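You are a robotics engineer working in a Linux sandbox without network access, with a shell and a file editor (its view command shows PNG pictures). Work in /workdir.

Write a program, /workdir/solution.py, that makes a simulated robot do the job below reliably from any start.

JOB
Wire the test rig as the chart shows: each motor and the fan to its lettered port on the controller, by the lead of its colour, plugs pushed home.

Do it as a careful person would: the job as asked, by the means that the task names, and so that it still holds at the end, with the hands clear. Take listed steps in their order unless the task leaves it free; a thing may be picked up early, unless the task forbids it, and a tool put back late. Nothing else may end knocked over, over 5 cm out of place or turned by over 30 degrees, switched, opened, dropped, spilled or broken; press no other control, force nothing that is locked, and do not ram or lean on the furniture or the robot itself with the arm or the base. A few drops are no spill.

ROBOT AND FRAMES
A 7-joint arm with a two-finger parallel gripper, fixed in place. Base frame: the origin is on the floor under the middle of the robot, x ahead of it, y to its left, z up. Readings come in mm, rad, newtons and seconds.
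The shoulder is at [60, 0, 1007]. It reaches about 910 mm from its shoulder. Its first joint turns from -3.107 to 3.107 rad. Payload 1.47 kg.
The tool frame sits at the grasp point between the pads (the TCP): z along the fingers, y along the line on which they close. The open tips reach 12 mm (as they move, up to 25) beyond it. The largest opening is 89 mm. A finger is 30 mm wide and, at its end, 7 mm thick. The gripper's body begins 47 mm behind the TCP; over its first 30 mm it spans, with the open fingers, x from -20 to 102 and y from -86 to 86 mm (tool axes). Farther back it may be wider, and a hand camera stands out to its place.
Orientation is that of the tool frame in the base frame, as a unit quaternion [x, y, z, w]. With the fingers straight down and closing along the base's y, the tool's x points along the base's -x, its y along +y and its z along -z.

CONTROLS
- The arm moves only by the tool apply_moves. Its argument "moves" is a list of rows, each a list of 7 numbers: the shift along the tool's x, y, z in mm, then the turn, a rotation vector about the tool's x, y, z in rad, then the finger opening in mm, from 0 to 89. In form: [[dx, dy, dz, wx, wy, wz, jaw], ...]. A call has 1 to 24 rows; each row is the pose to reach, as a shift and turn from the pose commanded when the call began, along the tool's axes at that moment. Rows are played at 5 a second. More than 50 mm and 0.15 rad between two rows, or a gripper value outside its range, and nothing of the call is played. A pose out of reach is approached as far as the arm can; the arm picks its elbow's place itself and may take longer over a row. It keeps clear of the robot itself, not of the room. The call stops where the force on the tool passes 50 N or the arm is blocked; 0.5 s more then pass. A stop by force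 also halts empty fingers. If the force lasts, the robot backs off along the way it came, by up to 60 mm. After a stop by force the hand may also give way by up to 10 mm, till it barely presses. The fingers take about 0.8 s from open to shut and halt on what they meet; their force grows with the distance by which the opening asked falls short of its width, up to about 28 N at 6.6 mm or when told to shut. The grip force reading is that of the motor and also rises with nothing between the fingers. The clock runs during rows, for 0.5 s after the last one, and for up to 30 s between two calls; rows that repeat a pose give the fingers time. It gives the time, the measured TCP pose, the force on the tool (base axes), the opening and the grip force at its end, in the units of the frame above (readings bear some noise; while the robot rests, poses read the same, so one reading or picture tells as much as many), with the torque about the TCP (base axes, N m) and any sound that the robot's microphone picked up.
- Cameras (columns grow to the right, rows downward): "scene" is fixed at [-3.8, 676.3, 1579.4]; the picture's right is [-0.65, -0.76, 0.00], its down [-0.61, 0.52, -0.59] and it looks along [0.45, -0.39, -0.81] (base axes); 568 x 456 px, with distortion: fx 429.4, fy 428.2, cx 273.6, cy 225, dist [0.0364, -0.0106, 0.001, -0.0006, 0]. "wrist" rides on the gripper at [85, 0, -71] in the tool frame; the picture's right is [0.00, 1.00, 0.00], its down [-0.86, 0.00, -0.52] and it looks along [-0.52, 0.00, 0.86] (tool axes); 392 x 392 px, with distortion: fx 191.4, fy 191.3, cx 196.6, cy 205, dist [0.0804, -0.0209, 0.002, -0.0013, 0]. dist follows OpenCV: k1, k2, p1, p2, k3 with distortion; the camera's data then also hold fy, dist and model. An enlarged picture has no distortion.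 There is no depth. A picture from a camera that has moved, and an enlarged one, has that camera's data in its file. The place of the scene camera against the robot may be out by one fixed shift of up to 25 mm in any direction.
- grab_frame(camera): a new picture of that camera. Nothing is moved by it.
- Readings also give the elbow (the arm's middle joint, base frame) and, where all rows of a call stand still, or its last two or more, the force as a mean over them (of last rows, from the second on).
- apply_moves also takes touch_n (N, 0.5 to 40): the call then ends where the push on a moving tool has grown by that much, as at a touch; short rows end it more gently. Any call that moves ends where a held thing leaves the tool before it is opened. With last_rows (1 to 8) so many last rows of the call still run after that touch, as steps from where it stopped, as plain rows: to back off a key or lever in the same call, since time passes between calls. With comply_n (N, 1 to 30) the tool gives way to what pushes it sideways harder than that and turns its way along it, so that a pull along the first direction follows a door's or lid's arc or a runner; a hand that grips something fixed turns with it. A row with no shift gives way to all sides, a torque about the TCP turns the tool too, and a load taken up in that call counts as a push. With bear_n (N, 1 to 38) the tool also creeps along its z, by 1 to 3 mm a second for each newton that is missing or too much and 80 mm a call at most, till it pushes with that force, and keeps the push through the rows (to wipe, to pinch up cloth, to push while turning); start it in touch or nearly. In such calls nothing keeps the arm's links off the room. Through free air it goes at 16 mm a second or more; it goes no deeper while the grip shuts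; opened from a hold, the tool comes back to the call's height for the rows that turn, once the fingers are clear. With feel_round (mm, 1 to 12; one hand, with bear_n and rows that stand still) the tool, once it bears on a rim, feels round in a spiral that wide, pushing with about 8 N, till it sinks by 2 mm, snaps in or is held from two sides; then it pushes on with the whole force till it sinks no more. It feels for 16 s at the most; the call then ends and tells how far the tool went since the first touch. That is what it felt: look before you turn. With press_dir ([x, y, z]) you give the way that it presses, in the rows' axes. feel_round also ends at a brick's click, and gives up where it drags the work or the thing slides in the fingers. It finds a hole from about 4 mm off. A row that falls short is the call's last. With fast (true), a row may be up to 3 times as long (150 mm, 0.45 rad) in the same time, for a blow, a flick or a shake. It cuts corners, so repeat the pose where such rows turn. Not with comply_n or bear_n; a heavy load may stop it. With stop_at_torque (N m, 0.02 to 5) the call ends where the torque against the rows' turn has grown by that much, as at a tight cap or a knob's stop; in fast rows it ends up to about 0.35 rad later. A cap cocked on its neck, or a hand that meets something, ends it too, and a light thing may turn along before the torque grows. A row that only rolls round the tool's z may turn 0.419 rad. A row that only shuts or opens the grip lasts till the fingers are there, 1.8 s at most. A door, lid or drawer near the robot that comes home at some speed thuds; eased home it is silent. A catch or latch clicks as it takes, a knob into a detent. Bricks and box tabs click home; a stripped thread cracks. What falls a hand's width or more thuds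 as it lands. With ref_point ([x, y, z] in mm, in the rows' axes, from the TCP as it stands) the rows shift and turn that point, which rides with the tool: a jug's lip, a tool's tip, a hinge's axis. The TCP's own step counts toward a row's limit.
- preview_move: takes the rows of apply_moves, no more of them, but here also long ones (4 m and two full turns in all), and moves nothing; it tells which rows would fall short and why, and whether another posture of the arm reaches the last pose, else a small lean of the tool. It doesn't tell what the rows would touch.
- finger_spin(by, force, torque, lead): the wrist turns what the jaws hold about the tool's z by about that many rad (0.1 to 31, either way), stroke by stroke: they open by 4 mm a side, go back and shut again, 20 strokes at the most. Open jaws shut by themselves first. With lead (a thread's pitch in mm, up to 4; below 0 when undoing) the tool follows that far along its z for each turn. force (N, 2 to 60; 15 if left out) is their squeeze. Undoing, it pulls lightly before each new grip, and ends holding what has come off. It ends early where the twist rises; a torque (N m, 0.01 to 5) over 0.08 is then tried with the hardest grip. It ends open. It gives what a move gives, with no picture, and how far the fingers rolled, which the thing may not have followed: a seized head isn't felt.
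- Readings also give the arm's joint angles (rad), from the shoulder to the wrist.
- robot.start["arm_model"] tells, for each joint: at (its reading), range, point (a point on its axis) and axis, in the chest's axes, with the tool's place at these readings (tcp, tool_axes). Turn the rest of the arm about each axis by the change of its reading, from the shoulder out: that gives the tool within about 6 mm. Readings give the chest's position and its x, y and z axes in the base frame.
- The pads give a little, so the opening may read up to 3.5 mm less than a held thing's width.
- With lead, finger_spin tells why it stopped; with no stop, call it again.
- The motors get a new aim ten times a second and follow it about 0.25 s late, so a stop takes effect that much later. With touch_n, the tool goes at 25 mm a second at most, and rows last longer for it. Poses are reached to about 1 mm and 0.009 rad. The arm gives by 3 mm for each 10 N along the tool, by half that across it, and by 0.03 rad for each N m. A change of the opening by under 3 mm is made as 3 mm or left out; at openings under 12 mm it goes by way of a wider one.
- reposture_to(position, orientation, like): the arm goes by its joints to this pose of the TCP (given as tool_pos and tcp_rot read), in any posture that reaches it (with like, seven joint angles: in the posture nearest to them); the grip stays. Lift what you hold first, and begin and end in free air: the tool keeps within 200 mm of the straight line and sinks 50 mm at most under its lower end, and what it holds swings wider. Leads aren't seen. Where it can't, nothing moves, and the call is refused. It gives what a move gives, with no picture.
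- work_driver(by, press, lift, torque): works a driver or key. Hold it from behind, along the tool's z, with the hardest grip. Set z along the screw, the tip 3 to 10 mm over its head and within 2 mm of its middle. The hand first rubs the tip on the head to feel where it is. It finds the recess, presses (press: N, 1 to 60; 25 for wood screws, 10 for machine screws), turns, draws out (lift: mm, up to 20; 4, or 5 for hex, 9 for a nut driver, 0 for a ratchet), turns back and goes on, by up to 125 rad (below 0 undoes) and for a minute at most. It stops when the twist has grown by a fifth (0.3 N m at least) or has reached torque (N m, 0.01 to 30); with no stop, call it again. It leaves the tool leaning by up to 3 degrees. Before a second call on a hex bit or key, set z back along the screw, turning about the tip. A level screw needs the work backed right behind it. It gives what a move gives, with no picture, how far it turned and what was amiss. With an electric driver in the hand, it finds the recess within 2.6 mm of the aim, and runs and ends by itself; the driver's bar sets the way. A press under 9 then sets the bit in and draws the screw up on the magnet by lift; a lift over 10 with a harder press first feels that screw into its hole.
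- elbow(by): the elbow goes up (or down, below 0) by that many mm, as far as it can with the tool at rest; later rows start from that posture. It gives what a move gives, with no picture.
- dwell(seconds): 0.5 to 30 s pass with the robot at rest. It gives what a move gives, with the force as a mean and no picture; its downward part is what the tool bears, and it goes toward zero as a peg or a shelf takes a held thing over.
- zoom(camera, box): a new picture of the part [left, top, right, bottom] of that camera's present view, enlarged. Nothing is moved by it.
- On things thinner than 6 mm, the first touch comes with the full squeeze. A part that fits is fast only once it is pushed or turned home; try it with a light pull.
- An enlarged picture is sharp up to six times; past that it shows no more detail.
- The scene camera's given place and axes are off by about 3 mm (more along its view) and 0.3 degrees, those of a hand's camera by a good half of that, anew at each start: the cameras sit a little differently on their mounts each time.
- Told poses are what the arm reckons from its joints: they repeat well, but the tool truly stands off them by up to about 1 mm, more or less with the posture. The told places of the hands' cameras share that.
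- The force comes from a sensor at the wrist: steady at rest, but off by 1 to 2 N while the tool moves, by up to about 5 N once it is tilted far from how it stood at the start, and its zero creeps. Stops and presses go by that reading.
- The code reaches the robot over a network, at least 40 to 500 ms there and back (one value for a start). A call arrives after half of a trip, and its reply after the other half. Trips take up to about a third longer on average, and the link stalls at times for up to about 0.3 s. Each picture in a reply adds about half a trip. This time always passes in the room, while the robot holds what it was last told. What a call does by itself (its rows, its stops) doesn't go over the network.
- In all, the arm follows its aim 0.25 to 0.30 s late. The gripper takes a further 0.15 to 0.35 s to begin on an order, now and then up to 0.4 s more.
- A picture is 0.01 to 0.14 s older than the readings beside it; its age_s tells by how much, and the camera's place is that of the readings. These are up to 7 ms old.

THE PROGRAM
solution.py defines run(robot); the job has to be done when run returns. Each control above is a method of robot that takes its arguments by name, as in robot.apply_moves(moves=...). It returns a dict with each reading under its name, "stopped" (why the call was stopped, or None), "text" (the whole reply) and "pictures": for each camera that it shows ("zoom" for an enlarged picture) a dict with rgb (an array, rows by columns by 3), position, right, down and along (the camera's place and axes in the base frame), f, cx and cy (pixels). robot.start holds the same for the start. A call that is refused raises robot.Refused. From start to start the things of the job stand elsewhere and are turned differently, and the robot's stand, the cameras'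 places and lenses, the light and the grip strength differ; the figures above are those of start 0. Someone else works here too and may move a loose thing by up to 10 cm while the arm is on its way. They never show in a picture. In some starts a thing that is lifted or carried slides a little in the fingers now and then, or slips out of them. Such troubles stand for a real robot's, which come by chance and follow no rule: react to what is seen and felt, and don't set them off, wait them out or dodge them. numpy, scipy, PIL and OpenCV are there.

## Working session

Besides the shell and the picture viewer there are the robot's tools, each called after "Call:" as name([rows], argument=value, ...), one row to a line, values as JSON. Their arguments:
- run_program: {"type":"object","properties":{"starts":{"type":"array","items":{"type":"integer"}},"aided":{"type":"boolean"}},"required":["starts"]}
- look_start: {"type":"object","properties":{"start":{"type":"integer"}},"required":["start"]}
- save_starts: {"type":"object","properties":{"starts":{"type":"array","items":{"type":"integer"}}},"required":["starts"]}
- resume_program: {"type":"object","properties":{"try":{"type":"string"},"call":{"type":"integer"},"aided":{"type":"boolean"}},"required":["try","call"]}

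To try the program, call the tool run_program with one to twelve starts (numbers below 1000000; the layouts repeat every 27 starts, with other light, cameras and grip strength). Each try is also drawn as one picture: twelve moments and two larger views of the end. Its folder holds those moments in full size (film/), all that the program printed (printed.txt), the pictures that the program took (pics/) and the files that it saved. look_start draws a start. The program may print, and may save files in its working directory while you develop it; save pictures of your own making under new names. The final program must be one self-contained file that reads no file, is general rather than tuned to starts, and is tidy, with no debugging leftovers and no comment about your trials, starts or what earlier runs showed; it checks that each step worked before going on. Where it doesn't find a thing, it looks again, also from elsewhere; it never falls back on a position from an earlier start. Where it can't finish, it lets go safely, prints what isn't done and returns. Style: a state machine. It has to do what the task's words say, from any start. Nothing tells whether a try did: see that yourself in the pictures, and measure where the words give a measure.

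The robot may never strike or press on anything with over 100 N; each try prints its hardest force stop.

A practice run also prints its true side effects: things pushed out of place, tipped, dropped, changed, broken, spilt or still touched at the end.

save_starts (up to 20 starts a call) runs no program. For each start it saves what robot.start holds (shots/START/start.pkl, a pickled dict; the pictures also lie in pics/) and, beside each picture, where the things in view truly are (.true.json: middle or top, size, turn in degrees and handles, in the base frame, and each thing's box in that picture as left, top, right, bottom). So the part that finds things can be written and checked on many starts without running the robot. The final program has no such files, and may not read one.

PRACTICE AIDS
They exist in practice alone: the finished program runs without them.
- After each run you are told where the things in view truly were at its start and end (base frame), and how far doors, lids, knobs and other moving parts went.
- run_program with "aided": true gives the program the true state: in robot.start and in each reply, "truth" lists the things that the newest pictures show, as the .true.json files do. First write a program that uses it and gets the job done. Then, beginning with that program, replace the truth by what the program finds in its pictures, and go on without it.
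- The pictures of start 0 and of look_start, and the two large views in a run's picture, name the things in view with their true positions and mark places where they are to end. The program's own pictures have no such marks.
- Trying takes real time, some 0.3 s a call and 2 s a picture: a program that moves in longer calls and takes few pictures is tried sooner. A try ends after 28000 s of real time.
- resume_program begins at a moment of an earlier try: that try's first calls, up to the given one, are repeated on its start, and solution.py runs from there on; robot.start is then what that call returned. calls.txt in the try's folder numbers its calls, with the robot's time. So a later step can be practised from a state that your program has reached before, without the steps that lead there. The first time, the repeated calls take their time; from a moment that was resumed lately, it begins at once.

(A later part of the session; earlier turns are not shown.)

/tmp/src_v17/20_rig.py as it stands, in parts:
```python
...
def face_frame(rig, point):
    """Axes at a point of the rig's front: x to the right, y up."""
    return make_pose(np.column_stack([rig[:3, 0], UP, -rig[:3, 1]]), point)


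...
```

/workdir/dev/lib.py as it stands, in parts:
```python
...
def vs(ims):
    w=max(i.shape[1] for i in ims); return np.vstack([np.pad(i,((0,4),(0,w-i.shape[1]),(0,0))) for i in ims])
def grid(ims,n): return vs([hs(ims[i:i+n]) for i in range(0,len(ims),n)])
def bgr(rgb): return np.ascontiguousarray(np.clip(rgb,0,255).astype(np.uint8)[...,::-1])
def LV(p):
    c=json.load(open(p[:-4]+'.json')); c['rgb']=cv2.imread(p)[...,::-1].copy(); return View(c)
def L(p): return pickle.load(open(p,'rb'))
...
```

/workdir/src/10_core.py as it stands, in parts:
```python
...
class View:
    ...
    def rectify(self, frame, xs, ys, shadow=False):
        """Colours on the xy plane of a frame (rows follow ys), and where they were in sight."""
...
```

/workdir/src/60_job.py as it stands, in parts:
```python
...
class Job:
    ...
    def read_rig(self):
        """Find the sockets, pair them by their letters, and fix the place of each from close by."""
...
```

```bash
cd /workdir; sed -n 300,600p src/60_job.py
```

```text
        points = np.column_stack([plan.xs[4 * columns], plan.ys[4 * rows], np.zeros(len(rows))])
        ends = np.array([self.local(plug[:3, 3]) for plug in self.lead.plugs] or [(0, 0, 0)])
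        behind = np.linalg.norm(points[:, None] - ends, axis=-1).min(1)
        plan.fresh[:] = False
        for point in points[np.argsort(abs(behind - 55) + 1000 * (behind < 40))][:150]:
            stroke = np.clip((BACK_LANE - 15 if point[1] > 35 else FRONT_LANE) - point[1], -110, 110)
            way = self.rig[:3, 1] * np.sign(stroke)
            for pitch, turned in itertools.product(np.radians((0, 10, 20, 30, 40)), (0, np.pi / 2, -np.pi / 2)):
                pose = pinch_pose(apply(self.rig, point), self.heading(np.pi / 2 + turned), pitch, 0, 0, 0, BENCH_Z)
                tips = apply(pose, corners((-16, 16, -7, 7, TIP, TIP)))
                offset = apply(self.rig, point) - tips.mean(0)
                pose = shifted(pose, offset * (1, 1, 0) - way * (8 + np.ptp(tips @ way) / 2))
                stages = [shifted(pose, 60 * UP), pose, shifted(pose, way * (abs(stroke) + 8))]
                if abs(stroke) > 25 and all(arm.reaches(stage) and clearance(plan, stage, hand_points(0.0)) > 3
                                            for stage in stages):
                    self.go_home()
                    arm.travel(stages[0], jaw=0.0)
                    arm.move(shifted(pose, 15 * UP))
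                    arm.move(shifted(pose, -3 * UP), touch=4)
                    arm.shift(2 * UP)
                    arm.shift(stages[2][:3, 3] - pose[:3, 3], touch=12)
                    arm.shift(30 * UP - 5 * way)
                    self.lead.misses.clear()
                    return self.choose
        self.lead.misses.clear()
        raise Setback("the lead cannot be reached")

    def check(self):
        """Look at every seated plug once more: at the end, and when one was heard to come out."""
        self.go_home()
        for socket in self.plan.sockets:
            self.lead = next(lead for lead in self.leads if lead.colour == socket.colour)
            if socket.filled and self.lead.rounds < MAX_ROUNDS and self.confirm(socket) == self.unplug:
                return self.unplug
        self.arm.popped = False
        return self.choose if self.waiting else self.finish

    def recover(self):
        """Bring the hand to safety after a setback; a plug that is still held is put down."""
        arm = self.arm
        if self.held is not None and arm.width > 8:
            if abs(self.local(arm.pose[:3, 3])[1] + 25) < 25 and 45 < arm.pose[2, 3] - BENCH_Z < 80:
                arm.shift(-25 * self.rig[:3, 1], step=4)
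            return self.put_down
        return self.let_go

    def let_go(self):
        """Lower what the fingers may still hold, open them, and go up."""
        arm = self.arm
        with contextlib.suppress(Setback):
            if self.held is not None and arm.width > 8:
                arm.shift(UP * (BENCH_Z + 28 - arm.pose[2, 3]), touch=4)
        self.held = None
        with contextlib.suppress(Setback):
            arm.move(jaw=max(26.0, arm.jaw))
            arm.shift(-15 * arm.pose[:3, 2])
        arm.rise(SAFE_HEIGHT)
        if self.setbacks > MAX_SETBACKS:
            return self.finish
        if self.plan is None:
            return self.find_rig
        self.plan.fresh[:] = False
        return self.choose

    def finish(self):
        """Take the hand away and tell what is not done."""
        self.arm.rise(SWING_HEIGHT)
        undone = [f"the {lead.colour} lead" for lead in self.leads if not all(socket.home for socket in lead.sockets)]
        if undone or not self.leads:
            print("Not done:", ", ".join(undone) or "the rig was not found")

    # ------------------------------------------------------------ planning

    def rank(self, lead):
        """Stubborn leads last, a begun one first, then those in front, then those whose loop covers least."""
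        left, right = (self.local(socket.place)[0] for socket in lead.sockets)
        others = [self.local(plug[:3, 3]) for other in self.leads if other is not lead and other.empty
                  for plug in other.plugs]
        covered = sum(left - 35 < x < right + 35 and y < 0 for x, y, _ in others)
        depth = max((self.local(plug[:3, 3])[1] for plug in lead.plugs), default=0)
        return lead.rounds // 8, len(lead.empty), depth > 0, covered * (depth <= 0), lead.length

    def grasp_on(self, plug):
        """The best grasp on a plug of the lead in work; it counts as worse for each miss there."""
        grasp = plug_grasp(self.arm, self.plan, plug, self.plan.clutter(self.lead.colour))
        misses = sum(np.linalg.norm(miss - plug[:3, 3]) < 12 for miss in self.lead.misses)
        if grasp is None or misses > 2:
            return None
        grasp.cost += 4 * misses
        return grasp

    def spots(self, anchor, side, space, near=None):
        """Places in front of the rig for a plug whose lead comes from the anchor, as (cost, pose), the best first.

        They have this much space round them, and lie near the given point or leave the lead a little slack."""
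        places = np.array(list(itertools.product(range(-440, 431, 10), range(-130, -69, 10), [6])))
        slack = self.lead.length - side * (places[:, 0] - self.local(anchor)[0])
        if near is None:
            costs = np.maximum((slack - 110) / 60, (110 - slack) / 8)
        else:
            costs = abs(places[:, 0] - self.local(near)[0]) / 60 + np.maximum(50 - slack, 0) / 8
        room = self.plan.sample(self.plan.room(self.lead.colour), places)
        costs += abs(places[:, 1] - FRONT_LANE) / 20 + np.maximum(space - room, 0) * 9 / space
        heading = self.heading(0 if side > 0 else np.pi)
        spots = [(costs[index], make_pose(turn(UP * heading), apply(self.rig, places[index])))
                 for index in np.argsort(costs)]
        return [(cost, spot) for cost, spot in spots
                if self.arm.reaches(make_pose(tool_rotation(heading, 0.12), spot[:3, 3] + 22 * UP), 15)]

    def resting_place(self):
        """Where to put the held plug, and the tool pose for it.

        A plug that is held by its faces is tipped over, each time the other way."""
        arm, lead, hand = self.arm, self.lead, hand_points(28.0)
        side, here = -1 if self.socket is lead.sockets[0] else 1, arm.pose[:3, 3]
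        spots = self.spots(here if self.anchor is None else self.anchor, side, 30, here + 40 * side * self.rig[:3, 0])
        tip = 0.82 * side * (-1) ** lead.tips
        for roll, (_, spot) in itertools.product((tip, -tip, 0) if on_side(self.held) else (0,), spots):
            poses = (spot @ make_pose(turn([angle, 0, 0])) @ inverse(self.held) for angle in np.arange(4) * np.pi / 2)
            upright = inverse(spot) @ min(poses, key=lambda candidate: candidate[2, 2])
            pose = spot @ make_pose(turn([roll, 0, 0]), 3 * on_side(self.held) * UP) @ upright
            pose = shifted(pose, UP * max(0, BENCH_Z + 1 - apply(pose, hand)[:, 2].min()))
            if arm.reaches(pose, 10) and clearance(self.plan, pose, hand) > 8:
                return spot, pose
        raise Setback("there is no place to put the plug")

    def entry(self, gap):
        """Tool pose that holds the plug in line with its socket, gap mm short of home."""
        plug = make_pose(turn(UP * self.heading(np.pi / 2)), self.socket.place - (12 + gap) * self.rig[:3, 1])
        poses = [plug @ make_pose(turn([angle, 0, 0])) @ inverse(self.held) for angle in (0, np.pi)]
        return min(poses, key=lambda pose: pose[2, 2])

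    def insertable(self):
        """Whether the plug sits well enough in the fingers, and the hand has room to push it home."""
        pose = self.entry(0)
        hand = self.local(apply(pose, hand_points(26.0))) - self.local(self.socket.place) * (0, 1, 0)
        return (self.held[2, 3] < 27 and abs(self.held[2, 1]) < 0.22 and pose[2, 2] < -0.9 and self.arm.reaches(pose, 8)
                and box_distance(hand, self.plan.fixtures()).min() > 1)

    # ------------------------------------------------------------ looking

    def go_home(self):
        """Bring the empty hand over the front of the bench, with the elbow up."""
        place = apply(self.rig, [self.local(self.arm.shoulder)[0], FRONT_LANE + 30, SWING_HEIGHT])
        self.arm.swing(self.arm.stance(place, self.heading(np.pi / 2)))

    def refresh(self, tile):
        """Paint a tile of the plan anew, unless nothing was touched since it was last seen."""
        if self.plan.fresh[self.plan.cells(tile)].mean() < 0.9:
            points = apply(self.rig, corners((*tile, 0, 0)))
            self.arm.swing(self.arm.viewpoint(points, apply(self.rig, [np.mean(tile[:2]), 0.6 * np.mean(tile[2:]), 400])))
            self.plan.paint(self.arm.look(points), tile)

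    def locate(self):
        """Find the loose plugs of the lead in work, looking first where they were last."""
        lead = self.lead
        if len(lead.empty) == 2:
            for tile in TILES[:3]:
                self.refresh(tile)
        places = [self.local(plug[:3, 3]) for plug in lead.plugs] or [np.zeros(3)]
        for tile in sorted(TILES, key=lambda tile: box_distance(places, [(*tile, -999, 999)]).min()):
            if len(self.plan.plugs(lead.colour)) < len(lead.empty):
                self.refresh(tile)
        lead.plugs = self.plan.plugs(lead.colour)[:len(lead.empty)]

    def sight_plug(self, plug, doubt):
        """Look closely at a loose plug within doubt mm of this pose; it may lie on its side or on other leads."""
        lifts = (0, 8, 18) if doubt > 5 else (0,)
        extent = apply(plug, corners((-18 - doubt, 22 + doubt, -9 - doubt, 9 + doubt, 0, 0)))
        view = self.arm.look(np.vstack([extent, extent + lifts[-1] * UP]))
        mask = view.outline_boxes(self.rig, np.add(self.plan.fixtures(), (-1, 1, -1, 1, 0, 1)))
        body = view.outline(apply(plug, self.lead.parts[0].vertices))
        if np.sum(body & mask) > 0.5 * np.sum(body):
            return plug
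        tipped = shifted(plug, (-3 if on_side(plug) else 3) * UP) @ make_pose(turn([np.pi / 2, 0, 0]))
        guesses = [(shifted(guess, lift * UP), lift / 200) for lift in lifts for guess in (plug, tipped)]
        pose = Outline(view, self.lead.parts, mask=mask).find_plug(
            guesses, doubt, ((2, 15), (1, 21), (0, 12)), (2, 2, 2, 0.1, 0.1, 0.1))
        if pose is None:
            raise Setback("the plug is not where it was")
        return pose

    def sight_held(self):
        """Look at the plug between the fingers and note how it sits there; it may have slid or pivoted."""
        arm = self.arm
        view = arm.look(apply(arm.pose @ self.held, corners((-17, 24, -10, 10, 0, 0))))
        across = 2 if on_side(self.held) else 1
        front, flank = apply(inverse(self.held), [16, 0, TIP])[0] + 1, (4.5 if across == 2 else 7.5)
        pads = [np.r_[-40, front, np.roll([*span, -20, 20], 2 * across - 2)] for span in ((-20, -flank), (flank, 20))]
        pivots = np.radians((0, -12, 12, -24, 24, -38, 38, -52, 52) if self.held[0, 0] > 0 else (0,))
        guesses = [(arm.pose @ self.held @ make_pose(turn(pivot * np.eye(3)[across])), 0.05 * bool(pivot) + abs(pivot) / 12)
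                   for pivot in pivots]
        pose = Outline(view, self.lead.parts, pads).find_plug(
            guesses, 8, ((across, 6), (0, 12), (3 - across, 3)), (1, 1, 1, 0.1, 0.1, 0.05))
        if pose is None:
            raise Setback("the plug does not show between the fingers")
        self.held = inverse(arm.pose) @ pose

    def face(self, socket, side):
        """Look down at a socket from the front, side mm to its right; more steeply if it is near the robot."""
        arm = self.arm
        for pitch, back, height in ((22, 80, 150), (17, 70, 160), (14, 70, 180), (12, 70, 210)):
            rotation = tool_rotation(self.heading(np.pi / 2), np.radians(pitch))
            eye = socket.place + self.rig[:3, :3] @ [side, -back, height]
            pose = make_pose(rotation, eye - rotation @ arm.mount[:3, 3])
            if arm.reaches(pose, 20):
                break
        near = abs(self.local(arm.pose[:3, 3]) - self.local(pose[:3, 3]))[1:].max() < 15
        (arm.move if near else arm.travel)(pose)
        return arm.look(socket.place + corners((-20, 20, -34, 12, 0, 0)) @ self.rig[:3, :3].T)

    def sight_socket(self, socket):
        """Fix the socket's place by two looks."""
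        lines = [(UP[None] / 1.5, [(BENCH_Z + SOCKET_HEIGHT) / 1.5])]
        for side in (-30, 30):
            view = self.face(socket, side)
            spot, score = match_socket(view, self.rig, socket, (6, 9))
            if score < 0.55:
                raise Setback("the socket does not show")
            across = linalg.null_space(unit(spot - view.origin)[None]).T / 0.2
            lines.append((across, across @ spot))
        socket.place = np.linalg.lstsq(*map(np.concatenate, zip(*lines)), rcond=None)[0]

    def sight_seated(self, socket):
        """Pose of the plug in a socket, or None."""
        guess = make_pose(turn(UP * self.heading(np.pi / 2)), socket.place - 14.5 * self.rig[:3, 1])
        for side in (0, 30, -30):
            outline = Outline(self.face(socket, side), self.lead.parts[:1], [(-22, -12, -4, 4, -4, 4)])
            pose = outline.find_plug([(guess, 0)], 4, ((2, 6),), (1, 0.7, 0.7, 0.02, 0.02, 0.03))
            if pose is not None:
                return pose
        return None

    def confirm(self, socket):
        """Note whether the socket holds its plug and whether that is home; gives the state that follows."""
        socket.filled = True
        plug = self.sight_seated(socket)
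        socket.filled = plug is not None
        socket.home = socket.filled and (socket.place - plug[:3, 3]) @ self.rig[:3, 1] < 14.2
        if socket.filled and not socket.home:
            self.lead.rounds += 1
            return self.unplug
        return self.choose

    # ------------------------------------------------------------ feeling

    def close_on(self, plug):
        """Shut the fingers on the plug, and on nothing else."""
        arm = self.arm
        arm.move(jaw=0.0)
        held = inverse(arm.pose) @ plug
        width = abs(held[1, 1:3]) @ (18, 12)
        if not -4 < arm.width - width < 2.5:
            raise Setback("the fingers did not close on the plug alone")
        held[1, 3] = 0
        self.held = held

    def push(self, aim):
        """Push the plug in until it snaps, giving way sideways and feeling round once if it meets the rim.

        Backs off and tells so if it does not go in."""
        arm, axes, into = self.arm, self.rig[:3, :3], self.rig[:3, 1]
        arm.move(shifted(self.entry(13), aim * UP), step=15)
        idle, felt = arm.force, False
        arm.shift(9 * into, step=3)
        for steps_left in reversed(range(16)):
            if "snap" in arm.reply["text"]:
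                return True
            short = (self.entry(0) - arm.measured)[:3, 3] @ into
            load = (arm.force - idle) @ axes
            blocked = short > 7.6 or (short > 5.8 and load[1] < -12)
            if (blocked and felt) or load[1] < -21 or short < -3 or not steps_left:
                break
            if blocked:
                arm.feel_in(into)
                felt = True
            else:
                arm.shift(2.5 * into + axes @ np.clip(load * (0.2, 0, 0.2), -1, 1))
        arm.move(shifted(arm.measured, (short - 15) * into), step=4)
        return False


def run(robot):
    job = Job(robot)
    state = job.find_rig
    while state:
        try:
            state = state()
        except (Setback, robot.Refused, *MISFITS):
            job.setbacks += 1
            state = job.let_go if state in (job.recover, job.put_down) else job.recover
```

```bash
cd /workdir; cat src/30_plug.py src/35_map.py; cat dev/ed.py dev/build.sh dev/odd.sh
```

```text
# ---------------------------------------------------------------- fitting outlines

@dataclass
class Part:
    """A convex piece of a thing: the hull of the vertices, grown by the radius."""
    vertices: np.ndarray
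    radius: float = 0.0
    colour: str = ""

    @property
    def box(self):
        return np.column_stack([self.vertices.min(0) - self.radius, self.vertices.max(0) + self.radius]).ravel()

    def contour(self, eye):
        """Points along the outline as seen from the eye, the outward direction at each, and its weight."""
        middle = self.vertices.mean(0)
        sight = unit(middle - eye)
        rays = self.vertices - eye
        flat = rays @ linalg.null_space(sight[None]) / (rays @ sight)[:, None]
        ring = self.vertices[cv2.convexHull(flat.astype(np.float32) * 1000, returnPoints=False).ravel()]
        samples = []
        for start, end in zip(ring, np.roll(ring, 1, axis=0)):
            normal = np.cross(end - start, unit(start - eye))
            count = int(np.linalg.norm(normal) / 0.8)
            normal = unit(normal) * np.sign(normal @ (start - middle))
            if count > 2:
                points = np.linspace(start, end, count + 1)[1:-1] + normal * self.radius
                samples += [[*point, *normal, count ** -0.5] for point in points]
        return np.reshape(samples, (-1, 7))


def plug_parts(colour, square):
    tip, wide, high = (22, 3.15, 3.15) if square else (21, 6, 2.5)
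    shoulder = corners((tip - 1, tip - 1, -wide, wide, -high, high))
    return [Part(corners((-10.8, 10.8, -7.8, 7.8, -4.8, 4.8)), 1.2, colour),
            Part(corners((12, tip - 1, -wide, wide, -high, high))),
            Part(np.vstack([shoulder, corners((tip, tip, 1 - wide, wide - 1, 1 - high, high - 1))]))]


def finger_parts(opening):
    parts = []
    for side, (inner, outer, length, tip) in itertools.product((-1, 1), ((0, 2, 15, 23), (2, 7, 16, 24))):
        span = side * (opening / 2 + np.array([inner, outer]))
        rounded = [corners((-length + cut, length - cut, *span, -14, tip - 1 + cut)) for cut in (0, 1)]
        parts.append(Part(np.vstack(rounded), 0, "black"))
    return parts


class Outline:
    """Fits the outline of a thing to a picture.

    Screens are boxes in the thing's axes that hide what is behind them; masked pixels are left out."""

    step = 0.1

    def __init__(self, view, parts, screens=(), mask=False):
        self.view, self.parts, self.screens = view, parts, list(screens)
        self.mask = np.zeros(view.shape, np.uint8) | mask
        smooth, bench = cv2.GaussianBlur(view.rgb, (0, 0), 0.8), bench_colour(view.rgb)
        self.colour = log_colour(smooth) - bench
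        self.shades = np.sqrt((smooth + 4) / np.exp(bench[2]))
        self.covers = {part.colour: tint(self.colour, part.colour).astype(np.float32) for part in parts if part.colour}

    def profiles(self, pose, reach, blur):
        """For points on the outline: how a change of pose moves each along its normal, its weight,
        the contrast along that normal, and how far the part's colour ends there."""
        eye = apply(inverse(pose), self.view.origin)
        places = np.arange(-round(reach / self.step), round(reach / self.step) + 1) * self.step
        found = []
        for part in self.parts:
            samples = part.contour(eye)
            sight = samples[:, None, :3] + unit(eye - samples[:, :3])[:, None] * np.geomspace(0.3, 30, 14)[:, None]
            others = self.screens + [other.box for other in self.parts if other is not part]
            samples = samples[box_distance(sight, others).min(1, initial=1) > 0]
            points, normals = samples[:, :3], samples[:, 3:6]
            if not len(points):
                continue
            pixels = self.view.project(apply(pose, points[:, None] + places[:, None] * normals[:, None]))
            pixels = pixels.astype(np.float32)
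            shades = cv2.remap(self.shades, pixels, None, cv2.INTER_LINEAR)
            slope = ndimage.gaussian_filter1d(shades, blur / self.step, axis=1, order=1, mode="nearest")
            contrast = np.linalg.norm(slope, axis=-1) * max(blur, 0.25) / self.step * 2.5
            ending = np.full(contrast.shape, 0.5)
            if part.colour:
                covered = cv2.remap(self.covers[part.colour], pixels, None, cv2.INTER_LINEAR)
                ending = ndimage.correlate1d(covered, np.repeat([1, 0, -1], (6, 7, 6)) / 6, mode="nearest")
            masked = cv2.remap(self.mask, pixels, None, cv2.INTER_NEAREST) > 0
            weights = samples[:, 6] * np.where(masked[:, len(places) // 2], 0.1, 1)
            contrast *= self.view.inside(pixels, 4 + 3 * blur) & ~masked
            found.append((np.hstack([normals, np.cross(points, normals)]), weights, contrast, ending))
        return places, *map(np.concatenate, zip(*found))

    def search(self, pose, reach, turns):
        """The best of the pose's turned variants, shifted across the line of sight by up to reach."""
        results = []
        for vector in turns:
            variant = pose @ make_pose(turn(vector))
            places, slopes, weights, contrast, ending = self.profiles(variant, 1.5 * reach + 1, 0.3)
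            strength = np.tanh(contrast / 0.12) * (1 + ending) - 0.7 * np.tanh(ndimage.uniform_filter1d(contrast, 25) / 0.12)
            across = linalg.null_space(apply(inverse(variant), self.view.origin)[None]).T
            shifts = np.array(list(itertools.product(np.arange(-reach, reach + 0.1, 0.25), repeat=2))) @ across
            columns = np.round((shifts @ slopes[:, :3].T - places[0]) / self.step).astype(int)
            scores = strength[np.arange(len(weights)), columns] @ weights / weights.sum()
            scores -= 0.03 * np.linalg.norm(shifts, axis=1) / reach + 0.1 * np.linalg.norm(vector)
            results.append((scores.max(), variant @ make_pose(position=shifts[np.argmax(scores)])))
        return max(results, key=lambda result: result[0])[1]

    def refine(self, pose, spread):
        """The pose drawn onto the nearest edges, and the share of the outline that has one.

        spread tells how far it may be off along and about its own axes."""
        stiffness = np.diag(1 / np.square(spread))
        start, change = pose, np.zeros(6)
        for reach in (0.9, 0.7, 0.5, 0.4, 0.35):
            places, slopes, weights, contrast, ending = self.profiles(pose, reach + 1, 0.1)
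            best = np.argmax(contrast * (1.2 + ending) * np.exp(-0.5 * (places / reach) ** 2), axis=1)
            peak = contrast[np.arange(len(best)), best]
            bump = np.maximum(contrast - 0.6 * peak[:, None], 0) * (abs(places - places[best, None]) < 0.45) + 1e-9
            offsets, sure = bump @ places / bump.sum(1), ramp(peak, 0.03, 0.12)
            update = np.zeros(6)
            for tolerance in np.geomspace(reach, reach / 3, 4):
                trust = weights * sure / (1 + ((offsets - slopes @ update) / tolerance) ** 2) / 0.2 ** 2
                update = np.linalg.solve(slopes.T * trust @ slopes + stiffness,
                                         slopes.T * trust @ offsets - stiffness @ change)
            change += update
            pose = start @ make_pose(turn(change[3:]), change[:3])
        return pose, np.average(sure * (abs(offsets - slopes @ update) < 0.25), weights=weights)

    def shows_colour(self, pose):
        """Whether much of the first part is nearer to its own colour than to that of any other lead."""
        chroma = self.colour[self.view.outline(apply(pose, self.parts[0].vertices)) & (self.mask == 0)][:, :2]
        nearest = np.linalg.norm(chroma[:, None] - 0.8 * np.array(list(CHROMA.values())), axis=-1).argmin(1)
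        return np.sum(nearest == list(CHROMA).index(self.parts[0].colour)) > 0.35 * len(chroma)

    def fit_plug(self, pose, reach, swings, spread):
        """Pose of a plug near the given one, and how well it matches.

        swings are the turns to try, in order, as (axis, degrees either way)."""
        for axis, swing in swings:
            angles = np.radians(np.arange(-swing, swing + 1, 3 if axis else 6))
            pose = self.search(pose, reach, np.outer(angles, np.eye(3)[axis]))
            reach = min(reach, 3)
        pose, match = self.refine(pose, spread)
        return pose, match * self.shows_colour(pose)

    def find_plug(self, guesses, reach, swings, spread):
        """The best fit that any of the guesses leads to, or None; each is a pose and its handicap."""
        best, best_match = None, 0.63
        for guess, handicap in guesses:
            if best_match + handicap < 0.88:
                pose, match = self.fit_plug(guess, reach, swings, spread)
                if match - handicap > best_match:
                    best, best_match = pose, match - handicap
        return best


# ---------------------------------------------------------------- the plan of the bench

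def disc(radius):
    return cv2.getStructuringElement(cv2.MORPH_ELLIPSE, (2 * radius + 1,) * 2)


def patch(*boxes):
    """Points spread over flat boxes (x0, x1, y0, y1)."""
    return np.array([point for x0, x1, y0, y1 in boxes for point in itertools.product(
        np.linspace(x0, x1, int((x1 - x0) / 3.5) + 1), np.linspace(y0, y1, int((y1 - y0) / 3.5) + 1))])


class Plan:
    """The bench from above in rig axes, one cell to the mm, pieced together from pictures."""

    xs = np.arange(BENCH[0], BENCH[1] + 40.0)
    ys = np.arange(BENCH[2] - 60, BENCH[3] + 0.0)

    def __init__(self, rig, sockets):
        self.rig, self.sockets = rig, sockets
        self.colour = np.zeros((len(self.ys), len(self.xs), 3), np.float32)
        self.known = np.zeros(self.colour.shape[:2], bool)
        self.fresh = self.known.copy()
        self.bulk = self.heights = None

    def cells(self, box):
        return (slice(*np.searchsorted(self.ys, box[2:4])), slice(*np.searchsorted(self.xs, box[0:2])))

    def sample(self, layer, points):
        column = np.clip(np.round(points[..., 0] - self.xs[0]).astype(int), 0, len(self.xs) - 1)
        row = np.clip(np.round(points[..., 1] - self.ys[0]).astype(int), 0, len(self.ys) - 1)
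        return layer[row, column]

    def fixtures(self):
        """Boxes of the rig and of the plugs that sit in it."""
        seats = [apply(inverse(self.rig), socket.place)[0] for socket in self.sockets if socket.filled]
        return rig_boxes() + [(x - 9, x + 9, -33, 0, 34, 46) for x in seats]

    def paint(self, view, box):
        """Take the part of the bench within the box from this picture."""
        rows, columns = self.cells(box)
        frame = shifted(self.rig, 5 * UP)
        colours, seen = view.rectify(frame, self.xs[columns], self.ys[rows])
        shadow = view.outline_boxes(self.rig, np.add(self.fixtures(), (-3, 3, -1.5, 3, 0, 2)))
        free = view.rectify(frame, self.xs[columns], self.ys[rows], shadow)[1]
        colours = (log_colour(colours) - bench_colour(view.rgb)) * free[..., None]
        self.colour[rows, columns][seen] = colours[seen]
        self.known[rows, columns] |= seen
        self.fresh[rows, columns] |= seen
        self.bulk = self.find_bulk()
        self.heights = self.find_heights()

    def find_bulk(self):
        """Mask of the large things that stand on the bench, such as the chart."""
        foreign = (np.linalg.norm(self.colour[..., :2], axis=-1) > 0.15) | (self.colour[..., 2] < -0.8)
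        foreign[self.ys < BENCH[2] + 5] = False
        solid = cv2.morphologyEx((foreign | ~self.known).astype(np.uint8), cv2.MORPH_CLOSE, disc(1))
        core = cv2.morphologyEx(solid, cv2.MORPH_OPEN, disc(18))
        return (cv2.dilate(core, disc(5)) > 0) & (solid > 0) & (self.ys[:, None] > BENCH[2])

    def find_heights(self):
        """Height of all that the hand has to keep clear of; large things are taken to be steep."""
        padded = np.pad(self.bulk, 1, mode="edge")
        heights = np.minimum(ndimage.distance_transform_edt(padded, sampling=(2, 8))[1:-1, 1:-1], 280)
        heights[self.ys < 150] = np.minimum(heights[self.ys < 150], 50)
        heights[:, self.xs > BENCH[1]] = 1000
        for box in self.fixtures():
            heights[self.cells(box)] = np.maximum(heights[self.cells(box)], box[5])
        return heights.astype(np.float32)

    def layer(self, name):
        """How far each cell shows the colour. The fringe of a blue thing would pass for white."""
        cover = tint(self.colour, name).astype(np.float32) * ~self.bulk
        if name == "white":
            cover *= 1 - cv2.dilate(tint(self.colour, "blue").astype(np.float32), disc(2))
        cover[self.ys < BENCH[2] - (2 if name in ("white", "black") else 25)] = 0
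        return cover

    def clutter(self, name):
        """How far each cell is taken up by a lead of another colour."""
        return np.max([self.layer(other) for other in CHROMA if other != name], 0)

    def room(self, name):
        """Distance of each cell from the leads of other colours."""
        return ndimage.distance_transform_edt(cv2.blur(self.clutter(name), (5, 5)) < 0.4)

    def plugs(self, name):
        """Poses of the loose plugs of a colour in the fresh part of the plan, the likeliest first."""
        own, black, white = self.layer(name), tint(self.colour, "black"), tint(self.colour, "white")
        core = (cv2.blur(own, (11, 11)) > 0.72) & self.fresh & (self.ys[:, None] > BENCH[2] - 10)
        rows, columns = np.nonzero(core[::2, ::2])
        spots = np.column_stack([self.xs[2 * columns], self.ys[2 * rows]])
        headings = np.radians(np.arange(0, 360, 6))
        spins = np.array([turn(UP * heading)[:2, :2] for heading in headings])

        def mean(layer, *boxes):
            offsets = np.einsum("hij,pj->hpi", spins, patch(*boxes))
            return self.sample(layer, spots[:, None, None] + offsets).mean(-1)

        body = mean(own, (-10.5, 10.5, -5.5, 5.5)) * (0.75 + 0.25 * mean(own, (-10.5, 10.5, -8, -8), (-10.5, 10.5, 8, 8)))
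        around = mean(own, (-12, 12, -15, -15), (-12, 12, 15, 15), (-16, -16, -10, 10), (16, 16, 8, 12), (16, 16, -12, -8))
        tail, nose = mean(black, (-18.5, -15, -1.75, 1.75)), mean(white, (15, 18.5, -1.75, 1.75))
        scores = body * (1 - around) * (0.25 + 0.5 * tail + 0.25 * nose)
        found = []
        while scores.size and scores.max() > 0.5 and len(found) < 4:
            spot, heading = np.unravel_index(np.argmax(scores), scores.shape)
            found.append(self.rig @ make_pose(turn(UP * headings[heading]), (*spots[spot], 6)))
            scores[np.linalg.norm(spots - spots[spot], axis=1) < 16] = 0
        return found
C,R,P,M,A,G,J=['/workdir/src/'+f for f in('10_core.py','20_rig.py','30_plug.py','35_map.py','40_arm.py','50_grasp.py','60_job.py')]
T='/workdir/dev/trace.py'
def sub(f,a,b,cnt=1):
    s=open(f).read(); assert s.count(a)>=1,(f,a); open(f,'w').write(s.replace(a,b) if cnt==0 else s.replace(a,b,cnt))
def between(f,a,b,new):
    s=open(f).read(); i=s.index(a); j=s.index(b,i) if b else len(s); open(f,'w').write(s[:i]+new+s[j:])
#!/bin/bash
cd /workdir; cat src/*.py > solution.py
for f in "$@"; do echo >> solution.py; cat $f >> solution.py; done
python3 -c "import ast;ast.parse(open('/workdir/solution.py').read())"
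#!/bin/bash
# only the rounds that were not plain
/workdir/dev/brief.sh "$@" | grep -vE '^FIND_RIG CALIBRATE READ_RIG SURVEY$' | grep -vE 'n[12] \([^)]*\) [0-9.]+ firm to -?[0-9]+( RELAY HOIST spot\([^)]*\))?( w1[89]\.[0-9])? HITf?$' | grep -vE 'n1  CHECK FINISH$' | cut -c1-${W:-300}
```

```bash
cd /workdir; ls dev; cat dev/trace.py | head -150; ls runs | tail -30
```

```text
base.py
brief.sh
build.sh
e1.py
e2.py
e3.py
e4.py
e5.py
e6.py
e7.py
e8.py
ed.py
fits.py
jplot.py
kin.py
lib.py
mont.py
odd.sh
plans.py
rect.py
rigs.pkl
rigs_true.pkl
rt.py
show.sh
t.py
t_bench.py
t_face.py
t_grasp.py
t_held.py
t_rig.py
t_seat.py
t_view.py
trace.py
x_land.py
x_push.py
import traceback as _tb
_views=[]
_cur=['']
_jl=open('joints.txt','w',buffering=1)
JOB=[None]
def _fmt(p,job=None):
    q=inverse(JOB[0].rig)@p
    return '(%.1f %.1f %.1f h%.0f u%.0f r%.0f)'%(*q[:3,3],np.degrees(bearing(q[:3,0])),np.degrees(np.arcsin(np.clip(q[2,0],-1,1))),np.degrees(np.arctan2(q[2,1],q[2,2])))
def _pack(view):
    d=dump(view); d['rgb']=cv2.imencode('.png',d['rgb'])[1]; d['hidden']=None; return d
def _wrap(cls,name):
    def deco(f):
        old=getattr(cls,name)
        def new(self,*a,**k): return f(old,self,*a,**k)
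        new.__name__=name; setattr(cls,name,new)
    return deco
_ms=[]
@_wrap(Outline,'fit_plug')
def _(old,self,*a):
    r=old(self,*a); _ms.append(r); return r
@_wrap(Outline,'find_plug')
def _(old,self,guesses,*a):
    _ms.clear(); res=old(self,guesses,*a); guess=guesses[0][0]
    pose,m=max(_ms,key=lambda r:r[1]+(r[0] is res)); n=len(_views); _views.append(0); j=JOB[0]
    save('fit%03d'%n,dict(mask=np.packbits(self.mask),view=_pack(self.view),guess=guess,parts=[(p.vertices,p.radius,p.colour) for p in self.parts],args=a,screens=self.screens,pose=pose,seen=m,tool=j.arm.pose))
    r=inverse(j.arm.pose)@pose
    kind='seat' if len(self.parts)==1 else 'held' if self.screens else 'look'
    log('   fit%03d'%n,kind,'%.2f'%m,_fmt(pose),'moved',np.round((inverse(guess)@pose)[:3,3],1),'intool',np.round(r[:3,3],1),'pitch %.1f roll %.1f'%(np.degrees(np.arctan2(r[2,0],r[0,0])),np.degrees(np.arcsin(r[2,1]))))
    return res
@_wrap(Outline,'refine')
def _(old,self,guess,*a):
    pose,m=old(self,guess,*a)
    if self.parts[0].colour=='black': log('   lens',(inverse(JOB[0].arm.pose)@pose)[:3,3],'%.2f'%m)
    return pose,m
_match=match_socket
def match_socket(view,rig,socket,search):
    spot,score=_match(view,rig,socket,search)
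    if search[0]<10 and score<.8: log('   socket',apply(inverse(rig),spot),'%.2f'%score)
    return spot,score
@_wrap(Arm,'note')
def _(old,self,reply):
    if reply.get('stopped') and 'as was asked' not in reply['stopped'] and 'it sank' not in reply['stopped'] or 'heard' in reply['text'] and 'snap' not in reply['text'] or 'out of reach' in reply['text']:
        log('   !!',reply['time'],reply.get('stopped'),[l[:150] for l in reply['text'].split('\n') if 'heard' in l or 'out of reach' in l])
    old(self,reply)
    j=JOB[0]
    print(reply['time'],_cur[0],*reply['joint angles'],'|',*np.round(self.measured[:3,3]),'|',*np.round(self.strain(self.measured),2),'|',*reply['elbow'],'|',*reply['tcp_rot'],file=_jl)
    if j and _push: _push.append((round(float(-self.force@j.rig[:3,1])),round(float((j.entry(0)-self.measured)[:3,3]@j.rig[:3,1]),1)))
    elif np.linalg.norm(self.force)>12: log('   FORCE',reply['time'],self.force)
    return reply
_push=[]; _felt=[]
@_wrap(Arm,'feel_in')
def _(old,self,d): _felt.append(0); return old(self,d)
@_wrap(Job,'push')
def _(old,self,offset):
    _push.append(0)
    t0=self.arm.reply['time']; _felt.clear()
    try: r=old(self,offset)
    finally: p=_push[2:]+['t%.0f'%(self.arm.reply['time']-t0)]; _push.clear()
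    e=self.rig[:3,:3].T@(self.arm.measured-self.entry(0))[:3,3]
    log('   PUSH','HIT' if r else 'MISS','snap' in self.arm.reply['text'],self.lead.colour,'socket',np.round(self.local(self.socket.place),1),'aim',offset,'felt'*len(_felt),'err',np.round(e,1),'F',np.round(self.arm.force@self.rig[:3,:3]),p)
    return r
@_wrap(Job,'close_on')
def _(old,self,p):
    try: old(self,p)
    finally: log('   width',self.arm.width,'tool',_fmt(self.arm.pose))
@_wrap(Job,'__init__')
def _(old,self,robot): old(self,robot); JOB[0]=self
_plans=[]
def _state(old,self):
    _cur[0]=old.__name__
    log('%.0f'%self.arm.reply['time'],old.__name__.upper(),self.lead.colour if self.lead else '')
    try: r=old(self)
    except Exception as e:
        log('   SETBACK',repr(e)[:200],'' if isinstance(e,Setback) else _tb.format_exc()); raise
    if old.__name__ in('choose','survey') and self.plan is not None:
        cv2.imwrite('plan%02d.jpg'%len(_plans),np.clip(np.exp(self.plan.colour[::-1,:,2:]+np.stack([self.plan.colour[::-1,:,1]-.35,0*self.plan.colour[::-1,:,0],self.plan.colour[::-1,:,0]+.17],-1)-(self.plan.colour[::-1,:,:2].sum(-1,keepdims=True))/3)*150,0,255).astype(np.uint8)); _plans.append(0)
    if old.__name__=='choose' and self.lead:
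        g=self.grasp_on(self.plug) if r==self.pick else None
        log('   plan%02d'%(len(_plans)-1),self.lead.colour,[_fmt(p) for p in self.lead.plugs],*(['take',_fmt(self.plug),'cost %.1f'%g.cost,'firm' if g.firm else 'weak','to %d'%self.local(self.socket.place)[0],'RELAY'*bool(self.relay)] if g else []))
    if old.__name__=='lay': log('   spot',_fmt(self.lead.plugs[0]))
    return r
for _n in 'find_rig calibrate read_rig survey choose pick unhook hoist lay pay_out insert release put_down unplug rake check recover let_go finish'.split(): _wrap(Job,_n)(_state)

@_wrap(Arm,'travel')
def _(old,self,*a,**k):
    import sys
    if sys._getframe(2).f_code.co_name=='swing': log('   !! reposture refused')
    return old(self,*a,**k)
MAX_SETBACKS=14
016_start2
016_start7
017_start0
017_start10
017_start16
017_start25
018_start0
018_start10
019_start0
019_start10
020_start28
020_start30
020_start31
020_start32
020_start35
020_start36
020_start38
020_start43
021_start28
021_start38
022_start39
022_start40
022_start41
022_start42
022_start44
022_start45
022_start46
022_start47
022_start55
022_start65
```

```bash
cd /workdir; cat dev/lib.py dev/t_face.py dev/rt.py; ls runs/022_start40 runs/022_start40/pics | head -50; head -20 runs/022_start40/calls.txt | cut -c1-200
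```

```text
import glob,sys,pickle,json,time,os
for _f in sorted(glob.glob('/workdir/src/*.py')): exec(compile(open(_f).read(),_f,'exec'))
sys.path.insert(0,'/workdir/dev')
def hs(ims):
    h=max(i.shape[0] for i in ims); return np.hstack([np.pad(i,((0,h-i.shape[0]),(0,4),(0,0))) for i in ims])
def vs(ims):
    w=max(i.shape[1] for i in ims); return np.vstack([np.pad(i,((0,4),(0,w-i.shape[1]),(0,0))) for i in ims])
def grid(ims,n): return vs([hs(ims[i:i+n]) for i in range(0,len(ims),n)])
def bgr(rgb): return np.ascontiguousarray(np.clip(rgb,0,255).astype(np.uint8)[...,::-1])
def LV(p):
    c=json.load(open(p[:-4]+'.json')); c['rgb']=cv2.imread(p)[...,::-1].copy(); return View(c)
def L(p): return pickle.load(open(p,'rb'))
def LD(d):
    v=View.__new__(View); v.__dict__.update(d); v.rgb=v.rgb.astype(np.float32); return v
def txt(im,s,p=(3,14),c=(255,0,255)): cv2.putText(im,str(s),p,0,.45,c,1); return im
def draw(v,pose,parts,scale=1):
    im=cv2.resize(bgr(v.rgb),None,fx=scale,fy=scale,interpolation=cv2.INTER_CUBIC)
    for p in parts:
        pts=p.contour(apply(inverse(pose),v.origin))[:,:3]
        for q in (v.project(apply(pose,pts))+.5)*scale-.5: cv2.circle(im,tuple(np.round(q*16).astype(int).tolist()),16,(255,255,0),-1,cv2.LINE_AA,4)
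    return im
np.set_printoptions(suppress=True,precision=2,linewidth=200)
exec(open('/workdir/dev/lib.py').read())
TR=L('dev/rigs_true.pkl')
class Rb: pass
for i in range(27):
    r=Rb(); r.start=L(f'shots/{i}/start.pkl'); j=Job(r); j.rig=TR[i]; a=j.arm
    st=[]
    for x in range(-305,396,10):
        rotation = tool_rotation(j.heading(np.pi / 2), np.radians(22))
        eye=apply(j.rig,[x,-80,190]); st.append(a.strain(make_pose(rotation,eye-rotation@a.mount[:3,3]))[0])
    home=a.stance(apply(j.rig,[j.local(a.shoulder)[0],-70,240]),j.heading(np.pi/2))
    vp=[a.strain(a.viewpoint(apply(j.rig, corners((*t, 0, 0))),apply(j.rig, [np.mean(t[:2]), 0.6 * np.mean(t[2:]), 400])))[0] for t in TILES]
    print(i,np.round(j.local(a.shoulder)[:2]),'face %d..%d'%(min(st),max(st)),'home %d'%a.strain(home)[0],np.round(vp))
import pickle
_log=open('log.txt','w',buffering=1)
def log(*a): print(*a,file=_log)
np.set_printoptions(suppress=True,precision=2,linewidth=200)
def dump(view):
    d=dict(view.__dict__); d['rgb']=d['rgb'].astype(np.uint8); return d
def save(name,obj): pickle.dump(obj,open(name+'.pkl','wb'))
def J(a,tag=''): log(tag,'t',a.reply['time'],'q',a.reply['joint angles'],'strain',np.round(a.strain(a.pose),2),'err',np.round(a.measured[:3,3]-a.pose[:3,3],1),'F',a.force,'w',a.width)
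runs/022_start40:
calls.txt
film
film.png
fit000.pkl
fit001.pkl
fit002.pkl
fit003.pkl
fit004.pkl
fit005.pkl
fit006.pkl
fit007.pkl
fit008.pkl
fit009.pkl
fit010.pkl
fit011.pkl
fit012.pkl
fit013.pkl
fit014.pkl
fit015.pkl
fit016.pkl
fit017.pkl
fit018.pkl
fit019.pkl
fit020.pkl
fit021.pkl
fit022.pkl
fit023.pkl
fit024.pkl
fit025.pkl
fit026.pkl
fit027.pkl
fit028.pkl
fit029.pkl
fit030.pkl
fit031.pkl
fit032.pkl
fit033.pkl
fit034.pkl
fit035.pkl
fit036.pkl
fit037.pkl
fit038.pkl
fit039.pkl
fit040.pkl
fit041.pkl
fit042.pkl
fit043.pkl
fit044.pkl
fit045.pkl
1 0.1 s grab_frame
2 5.3 s reposture_to
3 5.5 s grab_frame
4 10.8 s apply_moves
5 11.0 s zoom
6 14.9 s apply_moves
7 15.2 s zoom
8 20.6 s apply_moves
9 20.9 s zoom
10 23.3 s apply_moves
11 23.5 s zoom
12 24.7 s apply_moves
13 25.6 s apply_moves
14 26.8 s apply_moves
15 30.5 s reposture_to
16 30.7 s grab_frame
17 34.5 s reposture_to
18 34.7 s grab_frame
19 40.4 s apply_moves
20 40.6 s zoom
```

```bash
cd /workdir; ls runs/022_start40/pics | head -24; cat > dev/t_sign.py <<'E'
exec(open('/workdir/dev/lib.py').read())
TR=L('dev/rigs_true.pkl')
_lsa=optimize.linear_sum_assignment
got=[]
def lsa(m): got.append(m); return _lsa(m)
optimize.linear_sum_assignment=lsa
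for run in sorted(glob.glob('runs/02[02]_*'))+sorted(glob.glob('runs/01[67]_*')):
    s=int(run.split('start')[1]); z=sorted(glob.glob(run+'/pics/*zoom*.png'))
    if len(z)<4: print(run,'no pics'); continue
    views=[LV(p) for p in z[1:4]]; got.clear()
    try: read_rig(TR[s%27],views); e=''
    except Setback as x: e=str(x)
    if not got: print(run,e); continue
    M=-got[0]; tot=sorted(((M[range(5),p].sum(),p) for p in itertools.permutations(range(5)) if p[4]==2),reverse=True)
    print(run,M[range(5),tot[0][1]],tot[0][1],'margin %.2f'%(tot[0][0]-tot[1][0]),tot[1][1],e)
    if s in(40,39): print(M)
E
python3 dev/t_sign.py
```

```text
000_scene.json
000_scene.png
000_wrist.json
000_wrist.png
001_scene.json
001_scene.png
004_wrist.json
004_wrist.png
007_zoom.json
007_zoom.png
009_zoom.json
009_zoom.png
012_zoom.json
012_zoom.png
014_zoom.json
014_zoom.png
020_wrist.json
020_wrist.png
023_wrist.json
023_wrist.png
026_zoom.json
026_zoom.png
028_zoom.json
028_zoom.png
runs/020_start28 [0.96 0.99 0.79 0.87 0.62] (3, 0, 4, 1, 2) margin 0.47 (4, 0, 3, 1, 2) 
runs/020_start30 [0.99 1.   0.99 0.99 0.96] (3, 0, 4, 1, 2) margin 0.74 (4, 0, 3, 1, 2) 
runs/020_start31 [0.98 0.99 0.95 0.87 0.69] (3, 0, 4, 1, 2) margin 0.67 (4, 0, 3, 1, 2) 
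runs/020_start32 [0.92 0.98 0.53 0.71 0.66] (3, 0, 4, 1, 2) margin 0.23 (4, 0, 3, 1, 2) 
runs/020_start35 [0.94 0.99 0.6  0.86 0.67] (3, 0, 4, 1, 2) margin 0.35 (4, 0, 3, 1, 2) 
runs/020_start36 [0.96 0.99 0.85 0.95 0.71] (3, 0, 4, 1, 2) margin 0.56 (4, 0, 3, 1, 2) 
runs/020_start38 [0.97 0.99 0.81 0.79 0.61] (3, 0, 4, 1, 2) margin 0.48 (4, 0, 3, 1, 2) 
runs/020_start43 [0.97 0.99 0.54 0.77 0.59] (3, 0, 4, 1, 2) margin 0.30 (4, 0, 3, 1, 2) 
runs/022_start39 [0.96 0.98 0.45 0.65 0.57] (3, 0, 4, 1, 2) margin 0.12 (3, 0, 1, 4, 2) the lettering was not read
[[0.43 0.57 0.52 0.96 0.59]
 [0.98 0.4  0.41 0.24 0.21]
 [0.53 0.46 0.47 0.61 0.45]
 [0.34 0.65 0.4  0.46 0.53]
 [0.33 0.43 0.57 0.6  0.56]]
runs/022_start40 [0.93 0.99 0.75 0.5  0.68] (3, 0, 4, 1, 2) margin 0.28 (3, 0, 1, 4, 2) 
[[0.44 0.53 0.48 0.93 0.58]
 [0.99 0.36 0.37 0.21 0.17]
 [0.34 0.57 0.45 0.65 0.75]
 [0.31 0.5  0.37 0.35 0.39]
 [0.3  0.32 0.68 0.45 0.41]]
runs/022_start41 [0.98 0.99 0.75 0.66 0.61] (3, 0, 4, 1, 2) margin 0.34 (3, 0, 1, 4, 2) 
runs/022_start42 [0.99 0.99 0.7  0.9  0.68] (3, 0, 4, 1, 2) margin 0.43 (4, 0, 3, 1, 2) 
runs/022_start44 [0.86 0.98 0.51 0.78 0.67] (3, 0, 4, 1, 2) margin 0.19 (4, 0, 3, 1, 2) 
runs/022_start45 [0.99 0.99 0.97 0.94 0.7 ] (3, 0, 4, 1, 2) margin 0.67 (4, 0, 3, 1, 2) 
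runs/022_start46 [0.94 0.99 0.51 0.86 0.59] (3, 0, 4, 1, 2) margin 0.29 (4, 0, 3, 1, 2) 
runs/022_start47 [0.98 0.99 0.77 0.65 0.55] (3, 0, 4, 1, 2) margin 0.33 (3, 0, 1, 4, 2) 
runs/022_start55 [0.99 1.   0.72 0.87 0.56] (3, 0, 4, 1, 2) margin 0.46 (4, 0, 3, 1, 2) 
runs/022_start65 [0.99 1.   0.99 0.94 0.85] (3, 0, 4, 1, 2) margin 0.73 (4, 0, 3, 1, 2) 
runs/016_start2 [0.97 0.99 0.87 0.73 0.56] (3, 0, 4, 1, 2) margin 0.49 (3, 0, 1, 4, 2) 
runs/016_start7 [0.98 1.   0.82 0.96 0.78] (3, 0, 4, 1, 2) margin 0.56 (4, 0, 3, 1, 2) 
runs/017_start0 [0.98 0.99 0.62 0.84 0.79] (3, 0, 4, 1, 2) margin 0.37 (4, 0, 3, 1, 2) 
runs/017_start10 [0.99 0.99 0.89 0.69 0.56] (3, 0, 4, 1, 2) margin 0.50 (3, 0, 1, 4, 2) 
runs/017_start16 [0.97 0.99 0.65 0.86 0.63] (3, 0, 4, 1, 2) margin 0.39 (4, 0, 3, 1, 2) 
runs/017_start25 [0.95 0.99 0.81 0.83 0.87] (3, 0, 4, 1, 2) margin 0.53 (4, 0, 3, 1, 2) 
```

```bash
cd /workdir; cat > dev/t_sign2.py <<'E'
exec(open('/workdir/dev/lib.py').read())
TR=L('dev/rigs_true.pkl')
_rs=read_sign; ims=[]
def read_sign(view,rig,socket):
    span, heights = (18, (9, 30)) if socket.on_controller else (13.5, (-37, -23))
    colours, _ = view.rectify(face_frame(rig, socket.place),np.arange(-20, 20, 0.4), np.arange(heights[0]-5,heights[1]+5, 0.4))
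    s,g=_rs(view,rig,socket)
    im=bgr(colours[::-1]*1.3); cv2.rectangle(im,(int((20-span)/.4),12),(int((20+span)/.4),im.shape[0]-13),(255,0,255),1)
    sh=cv2.resize(np.clip(s.reshape(28,28)[::-1]*1500+100,0,255).astype(np.uint8),(56,56))
    ims.append(vs([im,cv2.cvtColor(sh,cv2.COLOR_GRAY2BGR)])); return s,g
for run in sys.argv[1:]:
    run='runs/'+run
    s=int(run.split('start')[1]); z=sorted(glob.glob(run+'/pics/*zoom*.png'))
    views=[LV(p) for p in z[1:4]]
    try: read_rig(TR[s%27],views); e=''
    except Setback as x: e=str(x)
cv2.imwrite('v/a.png',grid(ims,10))
E
python3 dev/t_sign2.py 022_start39 022_start44 022_start46 020_start32 020_start43 022_start47
```

```text
(no output)
```

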